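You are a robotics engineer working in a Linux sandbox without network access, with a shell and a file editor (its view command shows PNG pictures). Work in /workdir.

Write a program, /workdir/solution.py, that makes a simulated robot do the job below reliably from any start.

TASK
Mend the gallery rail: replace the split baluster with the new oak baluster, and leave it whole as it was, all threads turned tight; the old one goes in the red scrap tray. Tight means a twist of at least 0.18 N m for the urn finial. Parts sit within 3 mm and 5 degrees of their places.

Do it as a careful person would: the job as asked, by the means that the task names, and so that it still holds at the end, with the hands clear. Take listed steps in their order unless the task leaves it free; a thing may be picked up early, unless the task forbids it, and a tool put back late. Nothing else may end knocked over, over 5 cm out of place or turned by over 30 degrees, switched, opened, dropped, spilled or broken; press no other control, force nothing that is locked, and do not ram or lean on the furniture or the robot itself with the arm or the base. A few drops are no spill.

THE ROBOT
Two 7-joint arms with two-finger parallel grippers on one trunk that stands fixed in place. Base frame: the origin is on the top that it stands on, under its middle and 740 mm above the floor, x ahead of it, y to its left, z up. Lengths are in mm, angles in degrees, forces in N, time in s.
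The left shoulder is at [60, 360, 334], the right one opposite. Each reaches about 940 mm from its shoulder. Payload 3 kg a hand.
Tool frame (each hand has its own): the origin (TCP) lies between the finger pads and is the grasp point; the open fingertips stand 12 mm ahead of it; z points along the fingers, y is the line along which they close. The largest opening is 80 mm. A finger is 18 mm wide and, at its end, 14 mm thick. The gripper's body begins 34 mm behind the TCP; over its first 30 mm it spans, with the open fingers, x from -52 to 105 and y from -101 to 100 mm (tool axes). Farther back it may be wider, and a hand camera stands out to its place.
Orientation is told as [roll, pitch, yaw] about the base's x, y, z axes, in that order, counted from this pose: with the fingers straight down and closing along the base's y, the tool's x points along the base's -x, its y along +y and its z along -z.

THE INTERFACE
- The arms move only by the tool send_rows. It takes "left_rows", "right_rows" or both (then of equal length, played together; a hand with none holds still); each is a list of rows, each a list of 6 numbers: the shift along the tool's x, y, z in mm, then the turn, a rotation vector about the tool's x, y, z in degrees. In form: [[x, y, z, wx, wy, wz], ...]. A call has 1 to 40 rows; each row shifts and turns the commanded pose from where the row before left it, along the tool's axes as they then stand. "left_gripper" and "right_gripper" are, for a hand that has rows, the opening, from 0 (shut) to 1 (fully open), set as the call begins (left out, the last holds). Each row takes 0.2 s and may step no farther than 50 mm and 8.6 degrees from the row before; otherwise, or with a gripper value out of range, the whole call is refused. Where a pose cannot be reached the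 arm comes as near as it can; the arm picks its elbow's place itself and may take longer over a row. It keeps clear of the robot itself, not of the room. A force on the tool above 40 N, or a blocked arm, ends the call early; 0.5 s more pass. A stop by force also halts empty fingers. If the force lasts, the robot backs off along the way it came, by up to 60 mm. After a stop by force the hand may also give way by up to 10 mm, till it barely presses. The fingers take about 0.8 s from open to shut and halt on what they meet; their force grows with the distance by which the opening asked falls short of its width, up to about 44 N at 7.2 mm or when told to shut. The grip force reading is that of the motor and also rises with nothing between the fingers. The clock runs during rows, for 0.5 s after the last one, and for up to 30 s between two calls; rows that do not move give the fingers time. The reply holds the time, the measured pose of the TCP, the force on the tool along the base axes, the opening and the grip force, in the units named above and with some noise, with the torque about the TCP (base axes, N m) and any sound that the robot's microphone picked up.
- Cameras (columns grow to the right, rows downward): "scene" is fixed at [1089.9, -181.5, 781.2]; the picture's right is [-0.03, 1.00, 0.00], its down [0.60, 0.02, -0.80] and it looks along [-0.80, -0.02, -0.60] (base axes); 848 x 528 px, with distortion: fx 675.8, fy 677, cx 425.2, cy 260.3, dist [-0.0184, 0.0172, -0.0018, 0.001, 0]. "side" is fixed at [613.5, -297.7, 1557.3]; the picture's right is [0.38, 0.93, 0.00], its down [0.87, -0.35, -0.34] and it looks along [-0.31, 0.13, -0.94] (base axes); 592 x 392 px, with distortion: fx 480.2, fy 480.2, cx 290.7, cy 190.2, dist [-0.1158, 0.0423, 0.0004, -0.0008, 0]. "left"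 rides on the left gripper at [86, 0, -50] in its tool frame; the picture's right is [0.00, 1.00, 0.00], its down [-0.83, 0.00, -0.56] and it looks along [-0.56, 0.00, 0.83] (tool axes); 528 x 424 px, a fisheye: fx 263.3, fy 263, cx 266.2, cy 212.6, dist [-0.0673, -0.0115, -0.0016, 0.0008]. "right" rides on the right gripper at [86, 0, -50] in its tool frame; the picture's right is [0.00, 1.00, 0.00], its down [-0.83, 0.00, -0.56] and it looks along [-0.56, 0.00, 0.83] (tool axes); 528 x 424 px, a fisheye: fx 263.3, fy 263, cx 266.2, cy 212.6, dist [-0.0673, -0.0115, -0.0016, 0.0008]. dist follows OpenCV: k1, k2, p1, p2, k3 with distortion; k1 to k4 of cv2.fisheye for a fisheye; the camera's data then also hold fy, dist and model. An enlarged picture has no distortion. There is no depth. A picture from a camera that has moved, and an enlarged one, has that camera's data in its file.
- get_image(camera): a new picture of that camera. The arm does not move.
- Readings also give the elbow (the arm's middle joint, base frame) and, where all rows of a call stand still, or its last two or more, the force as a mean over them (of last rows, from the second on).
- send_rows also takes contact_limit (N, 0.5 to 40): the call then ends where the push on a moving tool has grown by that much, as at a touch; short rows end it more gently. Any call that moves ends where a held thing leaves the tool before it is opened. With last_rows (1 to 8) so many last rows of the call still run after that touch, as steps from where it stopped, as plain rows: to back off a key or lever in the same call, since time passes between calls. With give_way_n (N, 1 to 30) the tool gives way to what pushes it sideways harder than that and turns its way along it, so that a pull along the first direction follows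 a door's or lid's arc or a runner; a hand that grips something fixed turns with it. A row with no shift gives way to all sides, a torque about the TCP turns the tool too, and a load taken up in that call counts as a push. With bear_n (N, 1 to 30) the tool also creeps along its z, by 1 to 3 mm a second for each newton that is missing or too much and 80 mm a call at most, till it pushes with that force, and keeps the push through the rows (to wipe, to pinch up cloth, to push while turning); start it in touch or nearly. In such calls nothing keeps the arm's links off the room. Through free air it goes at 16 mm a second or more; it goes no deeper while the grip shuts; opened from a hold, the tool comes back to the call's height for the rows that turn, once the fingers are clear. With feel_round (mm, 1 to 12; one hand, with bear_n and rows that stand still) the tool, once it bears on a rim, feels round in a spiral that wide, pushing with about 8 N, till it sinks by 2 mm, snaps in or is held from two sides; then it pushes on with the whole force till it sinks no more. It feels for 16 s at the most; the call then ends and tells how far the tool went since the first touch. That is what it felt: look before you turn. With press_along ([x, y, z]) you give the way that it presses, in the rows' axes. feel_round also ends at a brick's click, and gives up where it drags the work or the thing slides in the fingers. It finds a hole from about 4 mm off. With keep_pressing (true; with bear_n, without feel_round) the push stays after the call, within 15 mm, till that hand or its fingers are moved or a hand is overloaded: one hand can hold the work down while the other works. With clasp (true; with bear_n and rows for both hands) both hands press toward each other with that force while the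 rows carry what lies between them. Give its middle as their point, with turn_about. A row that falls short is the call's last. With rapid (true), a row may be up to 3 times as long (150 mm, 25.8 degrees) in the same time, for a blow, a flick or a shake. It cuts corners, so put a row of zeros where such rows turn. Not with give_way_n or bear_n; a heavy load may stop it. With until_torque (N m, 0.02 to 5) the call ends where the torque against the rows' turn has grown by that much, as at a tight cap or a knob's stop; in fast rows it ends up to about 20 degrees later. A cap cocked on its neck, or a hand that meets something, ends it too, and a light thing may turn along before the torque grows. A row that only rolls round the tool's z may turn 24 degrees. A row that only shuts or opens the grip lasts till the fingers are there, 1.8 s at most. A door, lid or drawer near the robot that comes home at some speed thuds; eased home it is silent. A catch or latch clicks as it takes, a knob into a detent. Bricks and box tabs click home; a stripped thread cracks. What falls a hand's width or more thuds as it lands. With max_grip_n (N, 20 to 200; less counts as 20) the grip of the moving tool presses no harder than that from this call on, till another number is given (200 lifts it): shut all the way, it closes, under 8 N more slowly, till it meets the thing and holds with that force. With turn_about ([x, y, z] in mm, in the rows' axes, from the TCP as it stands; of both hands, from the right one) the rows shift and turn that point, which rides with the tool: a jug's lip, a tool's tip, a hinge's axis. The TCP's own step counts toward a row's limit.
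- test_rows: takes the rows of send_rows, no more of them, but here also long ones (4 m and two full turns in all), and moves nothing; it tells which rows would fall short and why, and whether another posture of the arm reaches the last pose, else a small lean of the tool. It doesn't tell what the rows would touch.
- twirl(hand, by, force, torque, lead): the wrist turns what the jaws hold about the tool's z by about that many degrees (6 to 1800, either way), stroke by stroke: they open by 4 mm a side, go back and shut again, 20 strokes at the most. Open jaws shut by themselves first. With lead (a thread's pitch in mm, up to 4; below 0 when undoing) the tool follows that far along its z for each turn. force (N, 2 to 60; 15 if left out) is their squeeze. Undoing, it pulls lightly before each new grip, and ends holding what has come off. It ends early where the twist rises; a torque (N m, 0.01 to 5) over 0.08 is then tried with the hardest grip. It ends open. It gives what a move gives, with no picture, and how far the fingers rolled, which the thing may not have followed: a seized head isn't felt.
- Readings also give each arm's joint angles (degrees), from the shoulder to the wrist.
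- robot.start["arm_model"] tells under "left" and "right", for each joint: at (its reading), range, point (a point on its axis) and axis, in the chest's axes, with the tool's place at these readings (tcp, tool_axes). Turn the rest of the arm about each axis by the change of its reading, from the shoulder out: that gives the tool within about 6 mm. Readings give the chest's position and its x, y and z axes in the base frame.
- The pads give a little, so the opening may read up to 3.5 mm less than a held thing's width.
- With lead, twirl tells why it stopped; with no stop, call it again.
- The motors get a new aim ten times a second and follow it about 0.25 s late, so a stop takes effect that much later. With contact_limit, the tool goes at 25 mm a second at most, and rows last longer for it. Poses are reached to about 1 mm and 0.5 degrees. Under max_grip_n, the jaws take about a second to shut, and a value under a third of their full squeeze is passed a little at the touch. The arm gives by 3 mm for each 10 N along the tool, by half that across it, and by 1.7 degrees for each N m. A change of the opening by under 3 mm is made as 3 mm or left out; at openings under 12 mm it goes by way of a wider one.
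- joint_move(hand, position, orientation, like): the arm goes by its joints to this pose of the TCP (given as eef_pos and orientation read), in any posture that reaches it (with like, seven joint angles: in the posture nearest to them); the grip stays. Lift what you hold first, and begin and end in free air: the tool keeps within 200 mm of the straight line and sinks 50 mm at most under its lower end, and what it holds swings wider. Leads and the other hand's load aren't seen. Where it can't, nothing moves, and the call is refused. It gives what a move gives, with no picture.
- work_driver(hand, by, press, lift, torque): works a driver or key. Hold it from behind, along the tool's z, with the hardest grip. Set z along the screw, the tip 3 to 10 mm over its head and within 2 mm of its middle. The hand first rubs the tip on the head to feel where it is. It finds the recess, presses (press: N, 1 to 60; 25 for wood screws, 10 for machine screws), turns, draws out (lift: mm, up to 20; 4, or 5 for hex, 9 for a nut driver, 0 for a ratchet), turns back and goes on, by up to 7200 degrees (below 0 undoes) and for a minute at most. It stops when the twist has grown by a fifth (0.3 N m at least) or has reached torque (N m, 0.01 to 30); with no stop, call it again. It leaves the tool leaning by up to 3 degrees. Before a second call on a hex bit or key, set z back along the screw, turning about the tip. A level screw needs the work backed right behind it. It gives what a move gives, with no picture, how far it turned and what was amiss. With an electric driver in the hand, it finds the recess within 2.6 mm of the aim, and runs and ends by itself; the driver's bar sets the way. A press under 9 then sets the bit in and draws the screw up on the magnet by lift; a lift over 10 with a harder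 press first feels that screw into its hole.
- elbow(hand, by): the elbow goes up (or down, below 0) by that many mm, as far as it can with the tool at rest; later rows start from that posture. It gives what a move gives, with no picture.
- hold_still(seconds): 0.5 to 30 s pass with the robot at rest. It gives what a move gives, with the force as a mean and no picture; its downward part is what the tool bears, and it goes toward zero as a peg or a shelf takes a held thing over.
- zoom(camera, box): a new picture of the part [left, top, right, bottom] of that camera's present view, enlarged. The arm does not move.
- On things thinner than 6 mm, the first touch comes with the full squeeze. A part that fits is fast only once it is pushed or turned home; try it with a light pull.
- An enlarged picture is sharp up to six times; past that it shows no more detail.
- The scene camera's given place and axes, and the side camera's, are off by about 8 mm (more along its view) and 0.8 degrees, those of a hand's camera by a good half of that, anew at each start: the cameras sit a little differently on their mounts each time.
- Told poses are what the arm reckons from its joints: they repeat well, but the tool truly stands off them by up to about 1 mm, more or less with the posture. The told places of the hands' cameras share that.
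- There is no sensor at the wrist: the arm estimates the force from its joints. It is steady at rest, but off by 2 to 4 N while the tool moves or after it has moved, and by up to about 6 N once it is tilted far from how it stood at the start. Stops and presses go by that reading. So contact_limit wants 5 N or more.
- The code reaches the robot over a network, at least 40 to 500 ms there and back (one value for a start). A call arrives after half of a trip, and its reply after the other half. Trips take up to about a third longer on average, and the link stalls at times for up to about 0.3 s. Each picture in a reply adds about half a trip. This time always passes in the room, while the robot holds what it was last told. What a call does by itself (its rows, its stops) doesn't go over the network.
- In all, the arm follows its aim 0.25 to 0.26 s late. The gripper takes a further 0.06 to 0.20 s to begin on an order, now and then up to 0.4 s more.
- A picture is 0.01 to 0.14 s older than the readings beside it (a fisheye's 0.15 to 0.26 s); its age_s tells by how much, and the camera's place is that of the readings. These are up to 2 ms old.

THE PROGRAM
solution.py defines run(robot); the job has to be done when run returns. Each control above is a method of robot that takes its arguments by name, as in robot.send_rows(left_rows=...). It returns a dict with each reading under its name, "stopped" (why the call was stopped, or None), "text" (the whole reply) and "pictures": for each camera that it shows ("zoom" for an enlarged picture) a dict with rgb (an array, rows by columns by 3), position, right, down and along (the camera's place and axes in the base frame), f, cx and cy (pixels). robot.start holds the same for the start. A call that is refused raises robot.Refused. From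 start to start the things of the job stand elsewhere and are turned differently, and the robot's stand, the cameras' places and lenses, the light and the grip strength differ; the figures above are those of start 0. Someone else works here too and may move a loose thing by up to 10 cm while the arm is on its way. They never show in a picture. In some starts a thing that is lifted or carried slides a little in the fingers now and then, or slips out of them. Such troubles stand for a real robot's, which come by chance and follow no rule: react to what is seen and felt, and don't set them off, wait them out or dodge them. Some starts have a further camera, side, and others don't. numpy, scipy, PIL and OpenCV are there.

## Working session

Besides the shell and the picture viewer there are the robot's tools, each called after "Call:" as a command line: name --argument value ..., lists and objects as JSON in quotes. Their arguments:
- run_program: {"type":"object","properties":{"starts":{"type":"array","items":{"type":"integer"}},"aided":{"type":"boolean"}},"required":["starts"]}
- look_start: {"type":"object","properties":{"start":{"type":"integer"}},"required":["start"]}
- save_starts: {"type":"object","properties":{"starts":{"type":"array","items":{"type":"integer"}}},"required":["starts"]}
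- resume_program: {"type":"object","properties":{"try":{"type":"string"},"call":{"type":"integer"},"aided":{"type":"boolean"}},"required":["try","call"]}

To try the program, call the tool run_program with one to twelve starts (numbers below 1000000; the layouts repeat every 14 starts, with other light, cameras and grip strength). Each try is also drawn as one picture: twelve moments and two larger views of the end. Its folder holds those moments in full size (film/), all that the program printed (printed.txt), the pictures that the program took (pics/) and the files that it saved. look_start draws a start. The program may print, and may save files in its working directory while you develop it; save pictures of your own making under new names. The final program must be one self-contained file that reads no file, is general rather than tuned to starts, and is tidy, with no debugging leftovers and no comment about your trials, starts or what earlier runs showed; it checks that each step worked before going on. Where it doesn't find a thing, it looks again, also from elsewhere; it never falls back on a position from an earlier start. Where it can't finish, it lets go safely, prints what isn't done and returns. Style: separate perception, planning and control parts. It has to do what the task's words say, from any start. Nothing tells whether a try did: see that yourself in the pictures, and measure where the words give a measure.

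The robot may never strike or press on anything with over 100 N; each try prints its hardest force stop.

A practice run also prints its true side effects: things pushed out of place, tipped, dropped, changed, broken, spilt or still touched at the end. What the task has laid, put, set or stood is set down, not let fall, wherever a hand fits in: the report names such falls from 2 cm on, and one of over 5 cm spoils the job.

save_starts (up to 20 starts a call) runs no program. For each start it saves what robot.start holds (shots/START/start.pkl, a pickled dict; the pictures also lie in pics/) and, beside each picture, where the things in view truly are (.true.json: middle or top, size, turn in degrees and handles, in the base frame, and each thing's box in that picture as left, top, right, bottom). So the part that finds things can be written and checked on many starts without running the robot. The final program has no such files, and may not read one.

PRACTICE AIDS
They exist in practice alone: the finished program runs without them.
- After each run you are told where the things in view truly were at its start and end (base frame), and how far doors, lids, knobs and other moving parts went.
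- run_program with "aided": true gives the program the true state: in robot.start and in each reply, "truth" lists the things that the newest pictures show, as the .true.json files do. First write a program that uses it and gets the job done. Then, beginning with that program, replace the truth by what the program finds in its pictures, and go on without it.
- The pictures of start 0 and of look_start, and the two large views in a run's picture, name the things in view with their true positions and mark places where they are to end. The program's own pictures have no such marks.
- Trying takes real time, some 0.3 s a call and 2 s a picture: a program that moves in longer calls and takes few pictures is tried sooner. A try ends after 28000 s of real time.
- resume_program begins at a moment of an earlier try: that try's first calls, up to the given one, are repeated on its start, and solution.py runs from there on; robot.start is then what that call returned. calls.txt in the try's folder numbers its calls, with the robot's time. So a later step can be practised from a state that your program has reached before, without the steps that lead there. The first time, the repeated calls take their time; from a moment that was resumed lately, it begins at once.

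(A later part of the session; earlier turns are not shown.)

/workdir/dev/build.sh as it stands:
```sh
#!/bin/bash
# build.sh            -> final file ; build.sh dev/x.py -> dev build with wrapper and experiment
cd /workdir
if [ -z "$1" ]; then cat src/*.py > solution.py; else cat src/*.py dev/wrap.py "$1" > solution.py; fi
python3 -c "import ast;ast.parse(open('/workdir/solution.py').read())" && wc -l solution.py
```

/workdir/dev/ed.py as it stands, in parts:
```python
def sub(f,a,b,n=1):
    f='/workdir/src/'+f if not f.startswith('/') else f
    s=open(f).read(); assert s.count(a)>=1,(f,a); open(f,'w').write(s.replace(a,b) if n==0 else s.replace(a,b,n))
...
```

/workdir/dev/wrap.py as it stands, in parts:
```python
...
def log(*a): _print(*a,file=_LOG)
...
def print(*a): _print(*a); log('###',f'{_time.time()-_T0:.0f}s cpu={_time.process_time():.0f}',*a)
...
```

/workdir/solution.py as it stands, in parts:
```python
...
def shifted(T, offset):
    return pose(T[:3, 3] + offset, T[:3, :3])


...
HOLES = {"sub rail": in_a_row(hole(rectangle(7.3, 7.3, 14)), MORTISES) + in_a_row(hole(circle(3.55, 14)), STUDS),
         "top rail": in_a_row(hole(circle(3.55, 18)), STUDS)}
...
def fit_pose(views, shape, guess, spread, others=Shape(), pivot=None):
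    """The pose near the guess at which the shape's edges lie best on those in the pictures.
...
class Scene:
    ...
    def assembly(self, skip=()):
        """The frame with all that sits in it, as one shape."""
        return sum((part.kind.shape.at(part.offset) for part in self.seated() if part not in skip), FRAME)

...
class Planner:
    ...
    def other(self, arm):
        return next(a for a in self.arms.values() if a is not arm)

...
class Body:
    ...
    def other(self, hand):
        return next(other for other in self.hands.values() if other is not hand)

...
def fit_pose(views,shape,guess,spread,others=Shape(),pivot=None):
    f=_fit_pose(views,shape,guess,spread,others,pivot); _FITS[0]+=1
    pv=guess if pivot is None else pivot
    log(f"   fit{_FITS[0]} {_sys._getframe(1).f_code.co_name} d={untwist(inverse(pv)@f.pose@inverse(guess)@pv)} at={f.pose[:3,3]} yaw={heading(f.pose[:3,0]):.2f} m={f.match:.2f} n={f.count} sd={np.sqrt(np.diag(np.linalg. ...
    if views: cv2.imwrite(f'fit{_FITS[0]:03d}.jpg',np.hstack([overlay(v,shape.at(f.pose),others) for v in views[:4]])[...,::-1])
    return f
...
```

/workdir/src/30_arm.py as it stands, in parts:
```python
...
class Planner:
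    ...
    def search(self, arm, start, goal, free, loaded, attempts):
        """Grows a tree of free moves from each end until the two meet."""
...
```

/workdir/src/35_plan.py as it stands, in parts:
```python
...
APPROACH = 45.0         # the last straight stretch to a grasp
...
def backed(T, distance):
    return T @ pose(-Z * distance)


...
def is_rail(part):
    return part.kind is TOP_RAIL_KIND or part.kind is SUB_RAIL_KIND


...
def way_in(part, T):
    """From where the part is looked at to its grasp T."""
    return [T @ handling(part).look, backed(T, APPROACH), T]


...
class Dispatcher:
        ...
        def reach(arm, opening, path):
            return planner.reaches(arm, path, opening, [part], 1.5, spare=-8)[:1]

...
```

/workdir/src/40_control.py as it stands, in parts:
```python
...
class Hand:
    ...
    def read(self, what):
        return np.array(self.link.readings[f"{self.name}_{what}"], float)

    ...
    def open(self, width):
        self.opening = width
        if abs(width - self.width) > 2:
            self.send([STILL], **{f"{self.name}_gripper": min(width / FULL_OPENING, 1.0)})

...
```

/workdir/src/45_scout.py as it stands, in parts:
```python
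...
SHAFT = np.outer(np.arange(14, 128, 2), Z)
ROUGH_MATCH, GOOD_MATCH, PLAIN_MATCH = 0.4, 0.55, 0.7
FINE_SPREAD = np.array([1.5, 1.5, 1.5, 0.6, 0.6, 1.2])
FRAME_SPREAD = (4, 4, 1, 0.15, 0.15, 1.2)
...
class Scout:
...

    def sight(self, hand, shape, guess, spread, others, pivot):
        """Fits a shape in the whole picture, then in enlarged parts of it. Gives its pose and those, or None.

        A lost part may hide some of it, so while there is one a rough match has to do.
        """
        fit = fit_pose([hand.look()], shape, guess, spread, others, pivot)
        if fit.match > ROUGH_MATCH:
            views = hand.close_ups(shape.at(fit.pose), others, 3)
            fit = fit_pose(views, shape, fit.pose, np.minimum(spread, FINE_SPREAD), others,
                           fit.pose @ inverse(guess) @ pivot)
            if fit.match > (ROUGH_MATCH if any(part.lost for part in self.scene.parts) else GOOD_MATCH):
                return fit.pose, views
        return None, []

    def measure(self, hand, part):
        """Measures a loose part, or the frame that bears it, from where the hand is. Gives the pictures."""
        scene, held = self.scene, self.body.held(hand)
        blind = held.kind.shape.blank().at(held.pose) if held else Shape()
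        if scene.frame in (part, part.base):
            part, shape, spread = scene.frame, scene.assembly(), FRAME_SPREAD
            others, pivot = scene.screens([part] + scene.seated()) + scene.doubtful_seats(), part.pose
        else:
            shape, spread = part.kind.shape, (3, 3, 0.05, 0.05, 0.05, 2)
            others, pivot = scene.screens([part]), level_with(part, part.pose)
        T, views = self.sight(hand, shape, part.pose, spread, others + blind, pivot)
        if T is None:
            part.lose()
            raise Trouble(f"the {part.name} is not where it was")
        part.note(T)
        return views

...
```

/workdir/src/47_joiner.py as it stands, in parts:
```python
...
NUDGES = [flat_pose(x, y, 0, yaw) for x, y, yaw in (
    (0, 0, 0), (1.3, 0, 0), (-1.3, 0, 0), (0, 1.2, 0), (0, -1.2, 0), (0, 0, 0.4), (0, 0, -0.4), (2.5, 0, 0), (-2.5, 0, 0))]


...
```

```bash
cd /workdir/runs/052_start28; sed -n 300,628p log.txt | grep -v "get_image\|zoom\|sight d=.*sd=\[\(3.9\|1.4\)\|rows=1:\[0.0, 0.0, 0.0, 0.0, 0.0, 0.0\]\|stopped in row\|joint_move" | grep "contact_limit=7\|HELD.*188\|TRUTH\|###\|sight\|HELD.*16[0-9]\.\|HELD.*17[0-9]\." | cut -c1-200 | head -80
```

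```text
#722 663s send_rows r rows=8:[-1.6, 0.0, 7.4, 0.0, 0.0, 0.0] contact_limit=7 t=1144.2 p=[149.3,-86.1,205.1] o=[-0.1,12.3,29.7] F=[-0.6,-2.0,-0.7] M=[0.24,-0.06,-0.05] w=51.0/26.1
     TRUTH moldedto[150,-85,199]/30/0
     TRUTH oakbalus[196,-60,90]/-151/0 moldedto[148,-86,191]/30/1
     TRUTH oakbalus[148,-87,90]/30/0
#741 684s send_rows r rows=10:[-2.1, 0.0, 9.6, 0.0, 0.0, 0.0] contact_limit=7 t=1160.9 p=[147.5,-87.5,185.5] o=[0.2,12.2,29.7] F=[0.9,-1.1,-0.3] M=[0.12,0.04,-0.07] w=51.0/26.0
     TRUTH moldedto[148,-87,179]/30/2
   HELD top rail change [ 0.07  0.05 -0.23 -0.   -0.95 -0.05] vs nominal [ 0.42 -0.52  0.38  0.11 -1.63 -0.12] at [147.65 -87.98 169.73]
     TRUTH moldedto[147,-87,229]/30/1
   fit62 sight d=[-0.09 -0.11  0.34  0.05  0.39 -0.1 ] at=[147.3  -88.04 218.98] yaw=29.91 m=0.87 n=158 sd=[3.89 0.11 0.95 0.48 0.11 0.12]
#755 697s send_rows r rows=8:[-1.7, 0.0, 7.0, 0.0, 0.0, 0.0] contact_limit=7 t=1174.0 p=[146.7,-86.3,205.0] o=[-0.2,13.6,29.6] F=[1.2,-0.3,-1.3] M=[0.04,0.16,0.0] w=51.0/25.6
     TRUTH moldedto[147,-86,199]/30/0
   fit64 sight d=[-0.11 -0.05  0.46  0.03  0.42 -0.07] at=[146.78 -87.08 188.76] yaw=29.93 m=0.88 n=157 sd=[3.89 0.11 0.95 0.48 0.11 0.12]
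     TRUTH moldedto[148,-85,229]/30/0
   fit66 sight d=[-0.13  0.03  0.62  0.02  0.4  -0.1 ] at=[147.6  -86.27 219.21] yaw=29.93 m=0.86 n=159 sd=[3.89 0.11 0.95 0.48 0.11 0.12]
#776 715s send_rows r rows=8:[-1.7, 0.0, 6.8, 0.0, 0.0, 0.0] contact_limit=7 t=1194.6 p=[148.5,-88.3,204.4] o=[-0.3,13.8,29.6] F=[0.7,2.4,-0.8] M=[-0.24,0.04,-0.05] w=51.0/26.3
     TRUTH moldedto[149,-88,198]/30/0
   fit68 sight d=[-0.09  0.01  0.45 -0.    0.21 -0.01] at=[148.41 -89.01 188.19] yaw=29.91 m=0.88 n=158 sd=[3.89 0.11 0.94 0.48 0.11 0.12]
   HELD top rail change [ 0.02  0.1  -0.02 -0.05 -0.22  0.09] vs nominal [ 0.22 -0.39  0.29  0.04 -1.71 -0.14] at [148.46 -88.86 188.77]
     TRUTH moldedto[150,-88,229]/30/0
   fit70 sight d=[-0.15 -0.04  0.62  0.05  0.45 -0.15] at=[149.58 -88.8  218.93] yaw=29.86 m=0.88 n=158 sd=[3.89 0.11 0.96 0.48 0.11 0.12]
     TRUTH moldedto[148,-88,191]/30/0
   fit72 sight d=[-0.19 -0.11  0.77  0.05  0.31 -0.11] at=[147.94 -88.59 181.62] yaw=30.17 m=0.88 n=157 sd=[3.89 0.11 0.96 0.48 0.11 0.12]
#801 739s send_rows r rows=14:[-3.4, 0.0, 13.6, 0.0, 0.0, 0.0] contact_limit=7 t=1219.5 p=[147.4,-88.2,185.3] o=[-0.1,13.4,30.0] F=[1.4,-0.1,-1.8] M=[-0.12,0.0,-0.23] w=51.0/26.0
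   fit74 sight d=[-0.18 -0.33  0.52  0.04 -0.91  0.12] at=[148.27 -88.64 168.99] yaw=30.11 m=0.88 n=159 sd=[3.88 0.11 0.96 0.48 0.12 0.12]
   HELD top rail change [ 0.22 -0.05  0.01  0.21 -1.3   0.13] vs nominal [ 0.04 -0.49  0.25  0.24 -3.11 -0.06] at [148.23 -88.5  169.48]
     TRUTH oakbalus[51,-143,90]/30/0 moldedto[149,-87,229]/30/1
   fit76 sight d=[-0.2   0.    0.79 -0.    0.27  0.02] at=[148.48 -88.01 218.76] yaw=30.62 m=0.87 n=158 sd=[3.86 0.11 1.05 0.47 0.12 0.13]
     TRUTH moldedto[148,-87,195]/29/1
   fit78 sight d=[-0.14 -0.04  0.56  0.05  1.38 -0.14] at=[147.97 -88.1  184.68] yaw=29.57 m=0.88 n=160 sd=[3.86 0.11 1.05 0.47 0.11 0.13]
     TRUTH moldedto[148,-86,229]/29/1
   fit80 sight d=[-0.08 -0.27  0.23  0.07  0.39 -0.06] at=[147.5  -87.74 219.8 ] yaw=29.53 m=0.87 n=158 sd=[3.88 0.11 0.99 0.47 0.12 0.13]
#833 769s send_rows r rows=8:[-1.9, -0.0, 7.3, 0.0, 0.0, 0.0] contact_limit=7 t=1250.1 p=[150.4,-85.9,205.1] o=[0.3,14.3,29.9] F=[0.5,-1.0,-0.8] M=[0.15,0.11,0.08] w=51.0/26.4
     TRUTH moldedto[151,-85,199]/30/0
   fit82 sight d=[-0.12  0.15  0.64 -0.    0.39 -0.12] at=[150.22 -86.33 188.91] yaw=30.05 m=0.88 n=158 sd=[3.88 0.11 0.99 0.47 0.12 0.13]
     TRUTH moldedto[150,-86,229]/30/0
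   fit84 sight d=[-0.33 -0.4   1.13  0.11  0.45 -0.08] at=[149.63 -86.78 219.16] yaw=30.06 m=0.87 n=159 sd=[3.88 0.11 0.99 0.47 0.11 0.13]
#848 781s send_rows r rows=7:[-1.6, -0.0, 6.4, 0.0, 0.0, 0.0] contact_limit=7 t=1263.2 p=[146.0,-87.8,204.5] o=[0.4,14.2,29.8] F=[-1.1,-0.1,0.9] M=[0.04,-0.17,0.05] w=51.0/26.0
     TRUTH moldedto[146,-87,198]/30/0
   fit86 sight d=[-0.11 -0.36  0.16  0.08  0.36  0.02] at=[146.11 -88.74 188.22] yaw=29.89 m=0.88 n=155 sd=[3.88 0.12 0.98 0.47 0.12 0.13]
   HELD top rail change [ 0.09 -0.22 -0.28  0.03 -0.07  0.11] vs nominal [ 0.24 -0.73  0.37  0.38 -2.14 -0.01] at [146.16 -88.6  188.8 ]
### 785s cpu=161 Setback: the top rail does not go into its place
### 785s cpu=161 Step: put the top rail aside
     TRUTH moldedto[211,191,90]/30/1
   fit88 sight d=[-0.18 -0.02  0.62  0.03  0.42 -0.08] at=[210.18 189.96  79.75] yaw=30.26 m=0.85 n=158 sd=[3.88 0.11 0.99 0.47 0.12 0.13]
     TRUTH moldedto[210,192,9]/29/0
### 815s cpu=172 Step: fit the top rail
   fit91 sight d=[-0.6  -0.68  0.89 -0.04  0.02  0.03] at=[147.57 -89.13   1.8 ] yaw=29.88 m=0.73 n=392 sd=[0.37 0.2  0.44 0.08 0.13 0.05]
   fit92 sight d=[ 0.58  0.38 -0.97 -0.09  0.02  0.  ] at=[147.88 -88.52   0.83] yaw=29.88 m=0.59 n=817 sd=[0.18 0.1  0.18 0.04 0.08 0.02]
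   fit93 sight d=[-0.59  0.22  0.01 -0.    0.01 -0.25] at=[209.38 189.89   0.01] yaw=29.75 m=0.79 n=207 sd=[0.24 0.08 0.05 0.05 0.05 0.04]
   fit94 sight d=[ 0.75  0.72  0.04  0.   -0.05  0.08] at=[209.67 190.89   0.04] yaw=29.83 m=0.76 n=557 sd=[0.09 0.04 0.05 0.05 0.04 0.02]
     TRUTH moldedto[211,192,89]/29/0
     TRUTH moldedto[148,-87,229]/30/0
     TRUTH moldedto[148,-87,191]/30/0
     TRUTH moldedto[148,-87,173]/30/0
   HELD top rail change [-0.06 -0.59 -0.13  0.13 -0.04  0.05] vs nominal [ 0.13 -0.75  0.76  0.16  0.11 -0.08] at [148.07 -88.08 164.28]
### 867s cpu=176 Step: fit the first finial
```

```bash
cd /workdir/runs; grep -c "does not go into\|gallery base is not where" */printed.txt | grep -v ":0"; echo; for d in 04[0-9]_* 05*; do [ -f $d/log.txt ] && python3 - $d <<'E'
import re,sys
L=open(sys.argv[1]+'/log.txt').read().split('\n')
ms=[]
for l in L:
    m=re.search(r'sight d=.*at=\[\s*(\S+)\s+(\S+)\s+(\S+)\s*\].*m=(\S+) n=(\d+) sd=\[(.*)\]',l)
    if m and int(m[5])>700 and abs(float(m[3]))<3: ms.append(float(m[4]))
if ms: print(sys.argv[1],len(ms),'min %.2f med %.2f'%(min(ms),sorted(ms)[len(ms)//2]))
E
done
```

```text
026_start17/printed.txt:1
026_start18/printed.txt:5
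027_start18/printed.txt:1
029_start27/printed.txt:1
031_start39/printed.txt:8
031_start41/printed.txt:1
036_start49/printed.txt:15
052_start28/printed.txt:2

041_start43 5 min 0.65 med 0.75
042_start51 14 min 0.63 med 0.70
042_start52 17 min 0.65 med 0.70
042_start54 14 min 0.60 med 0.66
042_start55 10 min 0.66 med 0.73
042_start56 13 min 0.64 med 0.70
042_start57 15 min 0.65 med 0.74
042_start58 12 min 0.65 med 0.71
047_start1007 17 min 0.66 med 0.73
047_start1009 10 min 0.64 med 0.73
048_start28 12 min 0.60 med 0.74
048_start29 16 min 0.66 med 0.74
048_start32 12 min 0.64 med 0.73
048_start33 16 min 0.65 med 0.69
048_start34 14 min 0.68 med 0.72
048_start38 17 min 0.61 med 0.70
048_start41 16 min 0.58 med 0.64
051_start28 5 min 0.67 med 0.74
051_start29 8 min 0.66 med 0.74
051_start33 6 min 0.64 med 0.70
051_start34 5 min 0.65 med 0.75
051_start35 3 min 0.67 med 0.73
051_start38 6 min 0.63 med 0.69
051_start41 8 min 0.58 med 0.66
052_start28 10 min 0.53 med 0.74
053_start33 11 min 0.59 med 0.66
```

```bash
cd /workdir/runs; for d in 03[6-9]_* 04[0-9]_* 05*; do [ -f $d/log.txt ] && python3 - $d <<'E'
import re,sys
L=open(sys.argv[1]+'/log.txt').read().split('###')
out=[]
for b in L:
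    h=b.split('\n')[0]
    if 'Step: fit the' in h and 'finial' not in h:
        out.append(h.split('fit the ')[1][:3]+':%d'%b.count('HELD'))
if out: print(sys.argv[1],' '.join(out))
E
done; cd /workdir; grep -n "def lower" -A22 src/40_control.py; grep -n "def glide" -A12 src/40_control.py; grep -n "def settle" -A18 src/40_control.py
```

```text
036_start42 new:4 sub:4 top:8
036_start44 new:4 sub:4 top:4
036_start45 new:2 new:2 new:2 new:2 new:2 new:2 new:2 new:2 new:2 new:2 new:2 new:2 new:2
036_start50 new:2 new:4 sub:4 top:4
036_start53 new:4 sub:4 top:4
038_start50 new:2 new:4
039_start49 new:4 sub:4 top:0 top:4
042_start51 new:4 sub:4 top:8
042_start52 new:4 sub:4 top:4
042_start54 new:4 sub:4 top:4
042_start55 new:4 sub:4 top:4
042_start56 new:4 sub:4 top:4
042_start57 new:4 sub:4 top:4
042_start58 new:4 sub:4 top:4
047_start1007 new:4 sub:4 top:9
047_start1009 new:4 sub:4 top:8
048_start28 new:4 sub:4 top:4
048_start29 new:0 new:2 new:4 sub:15 top:4
048_start32 new:2 new:4 sub:4 top:4
048_start33 new:2 new:4 sub:4 top:4
048_start34 new:2 new:4 sub:9 top:4
048_start38 new:2 new:4 sub:4 top:4
048_start41 new:2 new:4 sub:4 top:4
049_start32 new:0 new:0 new:0 new:0 new:0 new:0 new:0
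050_start32 new:0 new:0 new:0 new:0 new:0 new:0 new:2 new:1 new:0 new:0
051_start28 new:0 new:0 new:0 new:0 new:0 new:0 new:0 new:0
051_start29 new:0 new:1 new:4
051_start33 new:0 new:0 new:0 new:0 new:0 new:0 new:0 new:0 new:0 new:0 new:0 new:0 new:0
051_start34 new:0 new:0 new:0 new:0 new:0 new:0 new:0 new:0 new:0 new:0
051_start35 new:0 new:0 new:0 new:0 new:0 new:0 new:0 new:0 new:0
051_start38 new:0 new:0 new:0 new:0 new:0 new:0 new:0 new:0 new:0 new:0 new:0 new:0 new:0 new:0
051_start41 new:0 new:4
052_start28 new:0 new:4 sub:4 top:21 top:4
053_start33 new:0 new:4 sub:4 top:4
100:    def lower(self, target):
101-        """Goes slowly down to a pose or to a touch; tells whether it touched. A stop well short is tried again."""
102-        touched = self.line(target, step=2, contact_limit=6)
103-        if touched and self.pose[2, 3] - target[2, 3] > 5.5:
104-            self.aim = raised(target, self.pose[2, 3] - target[2, 3])
105-            self.send([STILL])
106-            touched = self.line(target, step=1, contact_limit=7)
107-        return touched
108-
109-    def back_out(self):
110-        if self.way_back and angle_between(self.aim[:3, 0], self.way_back[0][:3, 0]) > 10:
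111-            self.roll_to(pose(self.aim[:3, 3], self.way_back[0][:3, :3]))
112-        while self.way_back:
113-            self.glide(self.way_back[0], 15)
114-            del self.way_back[0]
115-
116-    def roll(self, angle, opening=None, rise=0.0):
117-        """Rolls round the fingers' axis, having set them to an opening first, if one is given."""
118-        count = int(abs(angle) / 20) + 1
119-        rows = [[0, 0, 0, 0, 0, angle / count]] * count + [[0, 0, -rise, 0, 0, 0]] * bool(rise)
120-        if opening is None:
121-            self.send(rows)
122-        else:
95:    def glide(self, target, limit=9):
96-        """Goes straight to a pose where nothing should be in the way."""
97-        if self.line(target, step=5, contact_limit=limit):
98-            raise Trouble(f"something is in the way of the {self.name} hand")
99-
100-    def lower(self, target):
101-        """Goes slowly down to a pose or to a touch; tells whether it touched. A stop well short is tried again."""
102-        touched = self.line(target, step=2, contact_limit=6)
103-        if touched and self.pose[2, 3] - target[2, 3] > 5.5:
104-            self.aim = raised(target, self.pose[2, 3] - target[2, 3])
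105-            self.send([STILL])
106-            touched = self.line(target, step=1, contact_limit=7)
107-        return touched
138:    def settle(self, points, tolerance=0.3, tries=12):
139-        """Shakes off the joints' friction till these points of the tool stand over where they should."""
140-        for attempt in range(tries):
141-            miss = (apply(self.pose, points) - apply(self.aim, points))[:, :2]
142-            if np.linalg.norm(miss, axis=1).max() < tolerance + 0.04 * attempt:
143-                break
144-            self.send([WIGGLE, untwist(inverse(twist(WIGGLE))) + 0.5 * np.clip(self.error(), -2, 2), STILL])
145-
146-    def follow(self, postures):
147-        """Moves through postures, in steps short enough to keep to the planned way."""
148-        for goal in postures:
149-            ends = self.arm.tool_at([self.arm.q, goal])[:, :3, 3]
150-            count = int(max(np.abs(goal - self.arm.q)[:6].max() / 45, abs(goal - self.arm.q)[6] / 90,
151-                            np.linalg.norm(ends[1] - ends[0]) / 200)) + 1
152-            for q in np.linspace(self.arm.q, goal, count + 1)[1:]:
153-                self.step_to(q)
154-
155-    def step_to(self, q):
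156-        """Goes to a posture by the joints or, where the robot will not, by rows along the same way."""
```

```bash
cd /workdir; cp -r src /tmp/src_bak10; cat > /tmp/e.py <<'E'
def sub(f,a,b):
    p='/workdir/src/'+f; s=open(p).read(); assert s.count(a)==1,(f,a,s.count(a)); open(p,'w').write(s.replace(a,b))
sub('47_joiner.py','''    (0, 0, 0), (1.3, 0, 0), (-1.3, 0, 0), (0, 1.2, 0), (0, -1.2, 0), (0, 0, 0.4), (0, 0, -0.4), (2.5, 0, 0), (-2.5, 0, 0))]
''','''    (0, 0, 0), (-1.3, 0, 0), (1.3, 0, 0), (-0.7, -0.7, 0), (0.7, 0.7, 0), (-0.7, 0.7, 0), (0.7, -0.7, 0),
    (0, 1.3, 0), (0, -1.3, 0), (0, 0, 0.4), (0, 0, -0.4), (2.5, 0, 0), (-2.5, 0, 0))]
''')
sub('45_scout.py','ROUGH_MATCH, GOOD_MATCH, PLAIN_MATCH = 0.4, 0.55, 0.7','ROUGH_MATCH, FAIR_MATCH, GOOD_MATCH, PLAIN_MATCH = 0.4, 0.49, 0.55, 0.7')
sub('45_scout.py','''    def sight(self, hand, shape, guess, spread, others, pivot):
        """Fits a shape in the whole picture, then in enlarged parts of it. Gives its pose and those, or None.

        A lost part may hide some of it, so while there is one a rough match has to do.
        """
''','''    def sight(self, hand, shape, guess, spread, others, pivot, enough=GOOD_MATCH):
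        """Fits a shape in the whole picture, then in enlarged parts of it. Gives its pose and those, or None."""
''')
sub('45_scout.py','''            if fit.match > (ROUGH_MATCH if any(part.lost for part in self.scene.parts) else GOOD_MATCH):
''','''            if fit.match > enough:
''')
sub('45_scout.py','''        """Measures a loose part, or the frame that bears it, from where the hand is. Gives the pictures."""
''','''        """Measures a loose part, or the frame that bears it, from where the hand is. Gives the pictures.

        A lost part may hide some of it, so while there is one a rough match has to do.
        """
''')
sub('45_scout.py','''            part, shape, spread = scene.frame, scene.assembly(), FRAME_SPREAD
''','''            part, shape, spread, enough = scene.frame, scene.assembly(), FRAME_SPREAD, FAIR_MATCH
''')
sub('45_scout.py','''            shape, spread = part.kind.shape, (3, 3, 0.05, 0.05, 0.05, 2)
''','''            shape, spread, enough = part.kind.shape, (3, 3, 0.05, 0.05, 0.05, 2), GOOD_MATCH
''')
sub('45_scout.py','''        T, views = self.sight(hand, shape, part.pose, spread, others + blind, pivot)
''','''        if any(other.lost for other in scene.parts):
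            enough = ROUGH_MATCH
        T, views = self.sight(hand, shape, part.pose, spread, others + blind, pivot, enough)
''')
E
python3 /tmp/e.py; dev/build.sh; python3 -m pyflakes solution.py 2>&1 | head; python3 - <<'E'
import ast,re,collections
s=open('/workdir/solution.py').read(); t=ast.parse(s)
words=collections.Counter(re.findall(r'[A-Za-z_]\w*',s))
names=set()
for n in ast.walk(t):
    if isinstance(n,(ast.FunctionDef,ast.ClassDef)): names.add(n.name)
    if isinstance(n,ast.Name) and isinstance(n.ctx,ast.Store): names.add(n.id)
    if isinstance(n,ast.Attribute) and isinstance(n.ctx,ast.Store): names.add(n.attr)
    if isinstance(n,ast.alias): names.add(n.asname or n.name)
    if isinstance(n,ast.arg): names.add(n.arg)
print('once:',[n for n in names if words[n]==1])
print('long:',[(i+1,len(l)) for i,l in enumerate(s.split('\n')) if len(l)>128])
for f in ast.walk(t):
    if isinstance(f,ast.FunctionDef):
        st={n.id for n in ast.walk(f) if isinstance(n,ast.Name) and isinstance(n.ctx,ast.Store)}|{a.arg for a in f.args.args}
        ld={n.id for n in ast.walk(f) if isinstance(n,ast.Name) and isinstance(n.ctx,ast.Load)}
        u=st-ld-{'_','self'}
        if u: print(f.name,u)
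E
grep -n "open(\|pickle\|imwrite\|start [0-9]\|trial\|debug" solution.py | grep -v "hand.open\|self.open\|def open" | head
```

```text
2494 solution.py
python3.13: No module named pyflakes
once: ['run']
long: [(1491, 131), (1813, 132)]
outline_candidates {'score'}
1463:    def ways_into_the_open(self, part):
1489:        for way in self.ways_into_the_open(part):
```

```bash
cd /workdir; sed -n 1,40p src/00_head.py; cat src/40_control.py
```

```text
"""Replace the split baluster of the gallery rail.

The rail is taken apart from the top (finials, top rail, sub rail), the split
baluster is laid in the scrap tray, the new one is set in its mortise, and the
parts go back in the order of the assembly card.

Sections: geometry, part models, perception, planning, control, the job.
Lengths are in mm, angles in degrees, poses are 4 x 4 matrices.
"""
import re
from collections import deque, namedtuple
from contextlib import suppress
from copy import copy
from functools import cached_property, partial
from itertools import product

import cv2
import numpy as np
from scipy import ndimage
from scipy.optimize import least_squares
from scipy.spatial.transform import Rotation

HANDS = ("left", "right")


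class Trouble(Exception):
    """A step did not work as planned."""


class NoWay(Trouble):
    """The arm cannot or will not get to a place."""


# =============================================================================
# Geometry
# =============================================================================

X, Y, Z = np.eye(3)
FINGERS_DOWN = np.diag([-1.0, 1.0, -1.0])
CORNERS = np.array(list(product((-1, 1), repeat=3)))


# =============================================================================
# Control
# =============================================================================

STILL = [0.0] * 6
WIGGLE = np.array([1.5, 1.5, -2.0, 0.5, 0.5, 1.2])


class Link:
    """Passes calls to the robot and keeps its newest readings."""

    def __init__(self, robot):
        self.robot = robot
        self.readings = dict(robot.start)
        self.hands = {name: Hand(self, name) for name in HANDS}

    def call(self, control, **arguments):
        try:
            reply = getattr(self.robot, control)(**arguments)
        except self.robot.Refused as refusal:
            raise NoWay(f"{control} was refused: {refusal}")
        self.readings.update(reply)
        for hand in self.hands.values():
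            hand.arm.q = hand.read("joint angles")
        return reply


class Hand:
    """One arm with its gripper and camera.

    aim: the pose that it has been told to take; way_back: poses that lead from there into free air
    """

    def __init__(self, link, name):
        self.link, self.name = link, name
        start = link.readings
        picture = start["pictures"][name]
        self.mount = Mount(View(picture, Mount()).tool[:3, 3] - self.read("eef_pos"))
        self.calibrated = False
        self.first_view = View(picture, self.mount)
        self.arm = Arm(name, start["arm_model"][name], pose(start["chest position"], np.transpose(start["chest axes"])))
        self.aim = self.pose
        self.at_rest = True
        self.opening = FULL_OPENING
        self.way_back = []

    def read(self, what):
        return np.array(self.link.readings[f"{self.name}_{what}"], float)

    @property
    def pose(self):
        axes = Rotation.from_euler("xyz", self.read("orientation"), degrees=True).as_matrix()
        return pose(self.read("eef_pos"), axes @ FINGERS_DOWN)

    @property
    def width(self):
        return float(self.read("gripper_width"))

    def error(self):
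        """From where the tool is to where it should be, in its own axes."""
        return untwist(inverse(self.pose) @ self.aim)

    def send(self, rows, **options):
        """Plays rows. Tells whether they ended early at the touch that was asked for."""
        rows = np.round(rows, 4).tolist()
        self.at_rest = not np.any(rows[-1])
        for first in range(0, len(rows), 40):
            stopped = self.link.call("send_rows", **{f"{self.name}_rows": rows[first:first + 40]}, **options)["stopped"]
            if stopped:
                self.aim = self.pose
                if "asked" not in stopped:
                    raise Trouble(f"the {self.name} hand was stopped: {stopped}")
                return True
        return False

    def line(self, target, step=25.0, swing=6.0, trim=0.0, via=(), **options):
        """Goes straight to a pose, taking out that share of the present error. Tells whether a touch ended it."""
        way = [self.aim]
        for corner in (*via, target):
            way += interpolate(way[-1], corner, step, swing)
        rows = [untwist(inverse(a) @ b) for a, b in zip(way, way[1:])]
        rows[0] += trim * np.clip(self.error(), -2, 2)
        if self.send(rows, **options):
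            return True
        self.aim = target
        error = self.error()
        if np.linalg.norm(error[:3]) > 12 or np.linalg.norm(error[3:]) > 5:
            self.aim = self.pose
            self.arm.refused = np.r_[self.arm.refused, self.arm.solve(target, self.arm.q)[0]]
            raise NoWay(f"the {self.name} arm fell short")
        return False

    def glide(self, target, limit=9):
        """Goes straight to a pose where nothing should be in the way."""
        if self.line(target, step=5, contact_limit=limit):
            raise Trouble(f"something is in the way of the {self.name} hand")

    def lower(self, target):
        """Goes slowly down to a pose or to a touch; tells whether it touched. A stop well short is tried again."""
        touched = self.line(target, step=2, contact_limit=6)
        if touched and self.pose[2, 3] - target[2, 3] > 5.5:
            self.aim = raised(target, self.pose[2, 3] - target[2, 3])
            self.send([STILL])
            touched = self.line(target, step=1, contact_limit=7)
        return touched

    def back_out(self):
        if self.way_back and angle_between(self.aim[:3, 0], self.way_back[0][:3, 0]) > 10:
            self.roll_to(pose(self.aim[:3, 3], self.way_back[0][:3, :3]))
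        while self.way_back:
            self.glide(self.way_back[0], 15)
            del self.way_back[0]

    def roll(self, angle, opening=None, rise=0.0):
        """Rolls round the fingers' axis, having set them to an opening first, if one is given."""
        count = int(abs(angle) / 20) + 1
        rows = [[0, 0, 0, 0, 0, angle / count]] * count + [[0, 0, -rise, 0, 0, 0]] * bool(rise)
        if opening is None:
            self.send(rows)
        else:
            self.send([STILL] + rows, **{f"{self.name}_gripper": opening / FULL_OPENING})
        self.aim = backed(self.aim @ turn(Z, angle), rise)

    def room_to_roll(self, angle, ahead=0.0):
        """How much of a roll the arm can make with some to spare, from that far ahead along the fingers."""
        step = np.copysign(4.0, angle)
        rows = [[0, 0, float(ahead), 0, 0, 0]] + [[0, 0, 0, 0, 0, float(step)]] * min(int(angle / step) + 2, 39)
        short = re.search(r"row (\d+)", self.link.call("test_rows", **{f"{self.name}_rows": rows})["text"])
        return step * np.clip(int(short[1]) - 3, 0, angle / step) if short else angle

    def roll_to(self, target):
        """Rolls round the fingers' axis to the target's side, then goes to it."""
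        self.roll(heading(self.aim[:3, :3].T @ target[:3, 0]))
        self.line(target, trim=0.6)

    def settle(self, points, tolerance=0.3, tries=12):
        """Shakes off the joints' friction till these points of the tool stand over where they should."""
        for attempt in range(tries):
            miss = (apply(self.pose, points) - apply(self.aim, points))[:, :2]
            if np.linalg.norm(miss, axis=1).max() < tolerance + 0.04 * attempt:
                break
            self.send([WIGGLE, untwist(inverse(twist(WIGGLE))) + 0.5 * np.clip(self.error(), -2, 2), STILL])

    def follow(self, postures):
        """Moves through postures, in steps short enough to keep to the planned way."""
        for goal in postures:
            ends = self.arm.tool_at([self.arm.q, goal])[:, :3, 3]
            count = int(max(np.abs(goal - self.arm.q)[:6].max() / 45, abs(goal - self.arm.q)[6] / 90,
                            np.linalg.norm(ends[1] - ends[0]) / 200)) + 1
            for q in np.linspace(self.arm.q, goal, count + 1)[1:]:
                self.step_to(q)

    def step_to(self, q):
        """Goes to a posture by the joints or, where the robot will not, by rows along the same way."""
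        before, *via, T = self.arm.tool_at(np.linspace(self.arm.q, q, 7))
        angles = Rotation.from_matrix(T[:3, :3] @ FINGERS_DOWN).as_euler("xyz", degrees=True)
        try:
            stopped = self.link.call("joint_move", hand=self.name, position=T[:3, 3].tolist(),
                                     orientation=angles.tolist(), like=q.tolist())["stopped"]
            self.aim, self.at_rest = self.pose if stopped else T, False
        except NoWay:
            stopped = "it fell short"
            with suppress(NoWay):
                stopped = self.line(T, step=10, swing=3, via=via, contact_limit=15) and "it met something"
        if stopped:
            if "held thing" not in stopped:
                self.way_back = [before]
                self.arm.refused = np.r_[self.arm.refused, [self.arm.q] * 3]
            raise Trouble(f"the {self.name} arm was stopped: {stopped}")

    def open(self, width):
        self.opening = width
        if abs(width - self.width) > 2:
            self.send([STILL], **{f"{self.name}_gripper": min(width / FULL_OPENING, 1.0)})

    def close(self, force=200):
        self.send([STILL, STILL], max_grip_n=force, **{f"{self.name}_gripper": 0.0})

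    def grips(self, part):
        return -4 < self.width - width_held(part, inverse(part.offset)) < 2.5 and self.read("grip_force") > 5

    def twirl(self, angle, torque):
        """One stroke down a thread, which leaves the fingers open. Tells whether the twist rose to the torque."""
        reply = self.link.call("twirl", hand=self.name, by=float(angle), lead=THREAD_PITCH, force=40, torque=torque)
        self.aim, self.at_rest, ending = self.pose, True, reply["stopped"] or ""
        if "no room" in ending:
            self.close()
            snug = self.line(self.aim @ turn(Z, angle), swing=5, until_torque=torque)
            self.open(self.opening)
            return snug
        if ending and "twist" not in ending:
            raise Trouble(f"the {self.name} hand was stopped: {ending}")
        return bool(ending)

    def twist_felt(self):
        """The torque against a forward roll."""
        return -self.read("moment") @ self.pose[:3, 2]

    def cover(self):
        boxes = hand_boxes(self.width)
        return solid(Boxes(*(a[[0, -4, -3, -2, -1]] for a in (boxes.centre, boxes.axes, boxes.half))), 0.8)

    def picture(self, control, **arguments):
        if not self.at_rest:
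            self.send([STILL])
        picture, = self.link.call(control, camera=self.name, **arguments)["pictures"].values()
        return View(picture, self.mount, self.cover())

    def look(self):
        return self.picture("get_image")

    def close_ups(self, shape, others, margin):
        """Enlarged pictures of where the shape is expected."""
        expected = copy(self.first_view)
        expected.tool, expected.cover = self.pose, self.cover()
        return [self.picture("zoom", box=box) for box in zoom_boxes(expected, shape, others, margin)]


class Body:
    """Both arms, moved on planned ways. While one works, the other rests."""

    def __init__(self, hands, scene):
        self.hands, self.scene = hands, scene
        self.planner = Planner({name: hand.arm for name, hand in hands.items()}, scene)

    def held(self, hand):
        return next((part for part in self.scene.parts if part.base is hand), None)

    def other(self, hand):
        return next(other for other in self.hands.values() if other is not hand)

    def load(self, hand):
        part = self.held(hand)
        return part.kind.boxes.at(part.offset) if part else Boxes()

    def travel(self, hand, q, **options):
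        """Goes to a posture. A finial that hangs from the fingers is carried gently, and kept upright."""
        part, load = self.held(hand), self.load(hand)
        way = self.planner.route(hand.arm, hand.arm.q, q, hand.width, load, **options)
        if part and part.kind is FINIAL_KIND and angle_between(part.offset[:3, 2], -Z) < 10:
            way = self.planner.steadied(hand.arm, way, hand.width, load)
        hand.follow(way)

    def rest(self, hand):
        q = self.planner.rest_posture(hand.arm)
        if np.abs(q - hand.arm.q).max() > 8:
            self.travel(hand, q)

    def visit(self, hand, poses, **options):
        """Goes to the first of these poses that it can reach; tells whether there was one."""
        load = self.load(hand)
        for T in poses:
            if len(load.half) and self.planner.hand_gap([T], load)[0] < TRAVEL_MARGIN:
                continue
            for reach in self.planner.reaches(hand.arm, [T], hand.width, margin=TRAVEL_MARGIN, load=load)[:1]:
                self.rest(self.other(hand))
                with suppress(NoWay):
                    self.travel(hand, reach.postures[0], **options)
                    return True
        return False
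```

```bash
cd /workdir; sed -n '1491p;1813p' solution.py; grep -n "def outline_candidates" -A42 src/20_sight.py | grep -n "score"
```

```text
                for postures, score in reach(arm, opening, way_in(part, T) + [shifted(T, way), backed(shifted(T, way), APPROACH)]):
    return not is_rail(part) or fit_pose(views, HOLES[part.kind.name], T, (1, 1, 0.05, 0.05, 0.05, 0.3), others).match > ROUGH_MATCH
5:284-    scores = np.zeros((len(yaws),) + allowed.shape, np.float32)
9:288-        for score, yaw in zip(scores, np.radians(yaws)):
13:292-                score += cv2.filter2D(layer, -1, (kernel / kernel.sum()).astype(np.float32)) / len(slabs)
14:293-    best, found = np.where(allowed, scores.max(0), -1), []
17:296-        found.append(flat_pose(*GRID[cell], yaws[np.argmax(scores[:, cell[0], cell[1]])]))
```

```bash
cd /workdir; cat > /tmp/e.py <<'E'
def sub(f,a,b):
    p='/workdir/src/'+f; s=open(p).read(); assert s.count(a)==1,(f,a,s.count(a)); open(p,'w').write(s.replace(a,b))
sub('35_plan.py','''                for postures, score in reach(arm, opening, way_in(part, T) + [shifted(T, way), backed(shifted(T, way), APPROACH)]):
''','''                end = shifted(T, way)
                for postures, score in reach(arm, opening, way_in(part, T) + [end, backed(end, APPROACH)]):
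''')
sub('45_scout.py','''    return not is_rail(part) or fit_pose(views, HOLES[part.kind.name], T, (1, 1, 0.05, 0.05, 0.05, 0.3), others).match > ROUGH_MATCH
''','''    spread = (1, 1, 0.05, 0.05, 0.05, 0.3)
    return not is_rail(part) or fit_pose(views, HOLES[part.kind.name], T, spread, others).match > ROUGH_MATCH
''')
E
python3 /tmp/e.py; dev/build.sh; cp solution.py /tmp/solution_v2.py; cp -r src /tmp/src_v2; python3 -c "import solution; print('ok')"; tail -5 solution.py
```

```text
2496 solution.py
ok

def run(robot):
    job = Job(robot)
    job.work()
    job.finish()
```

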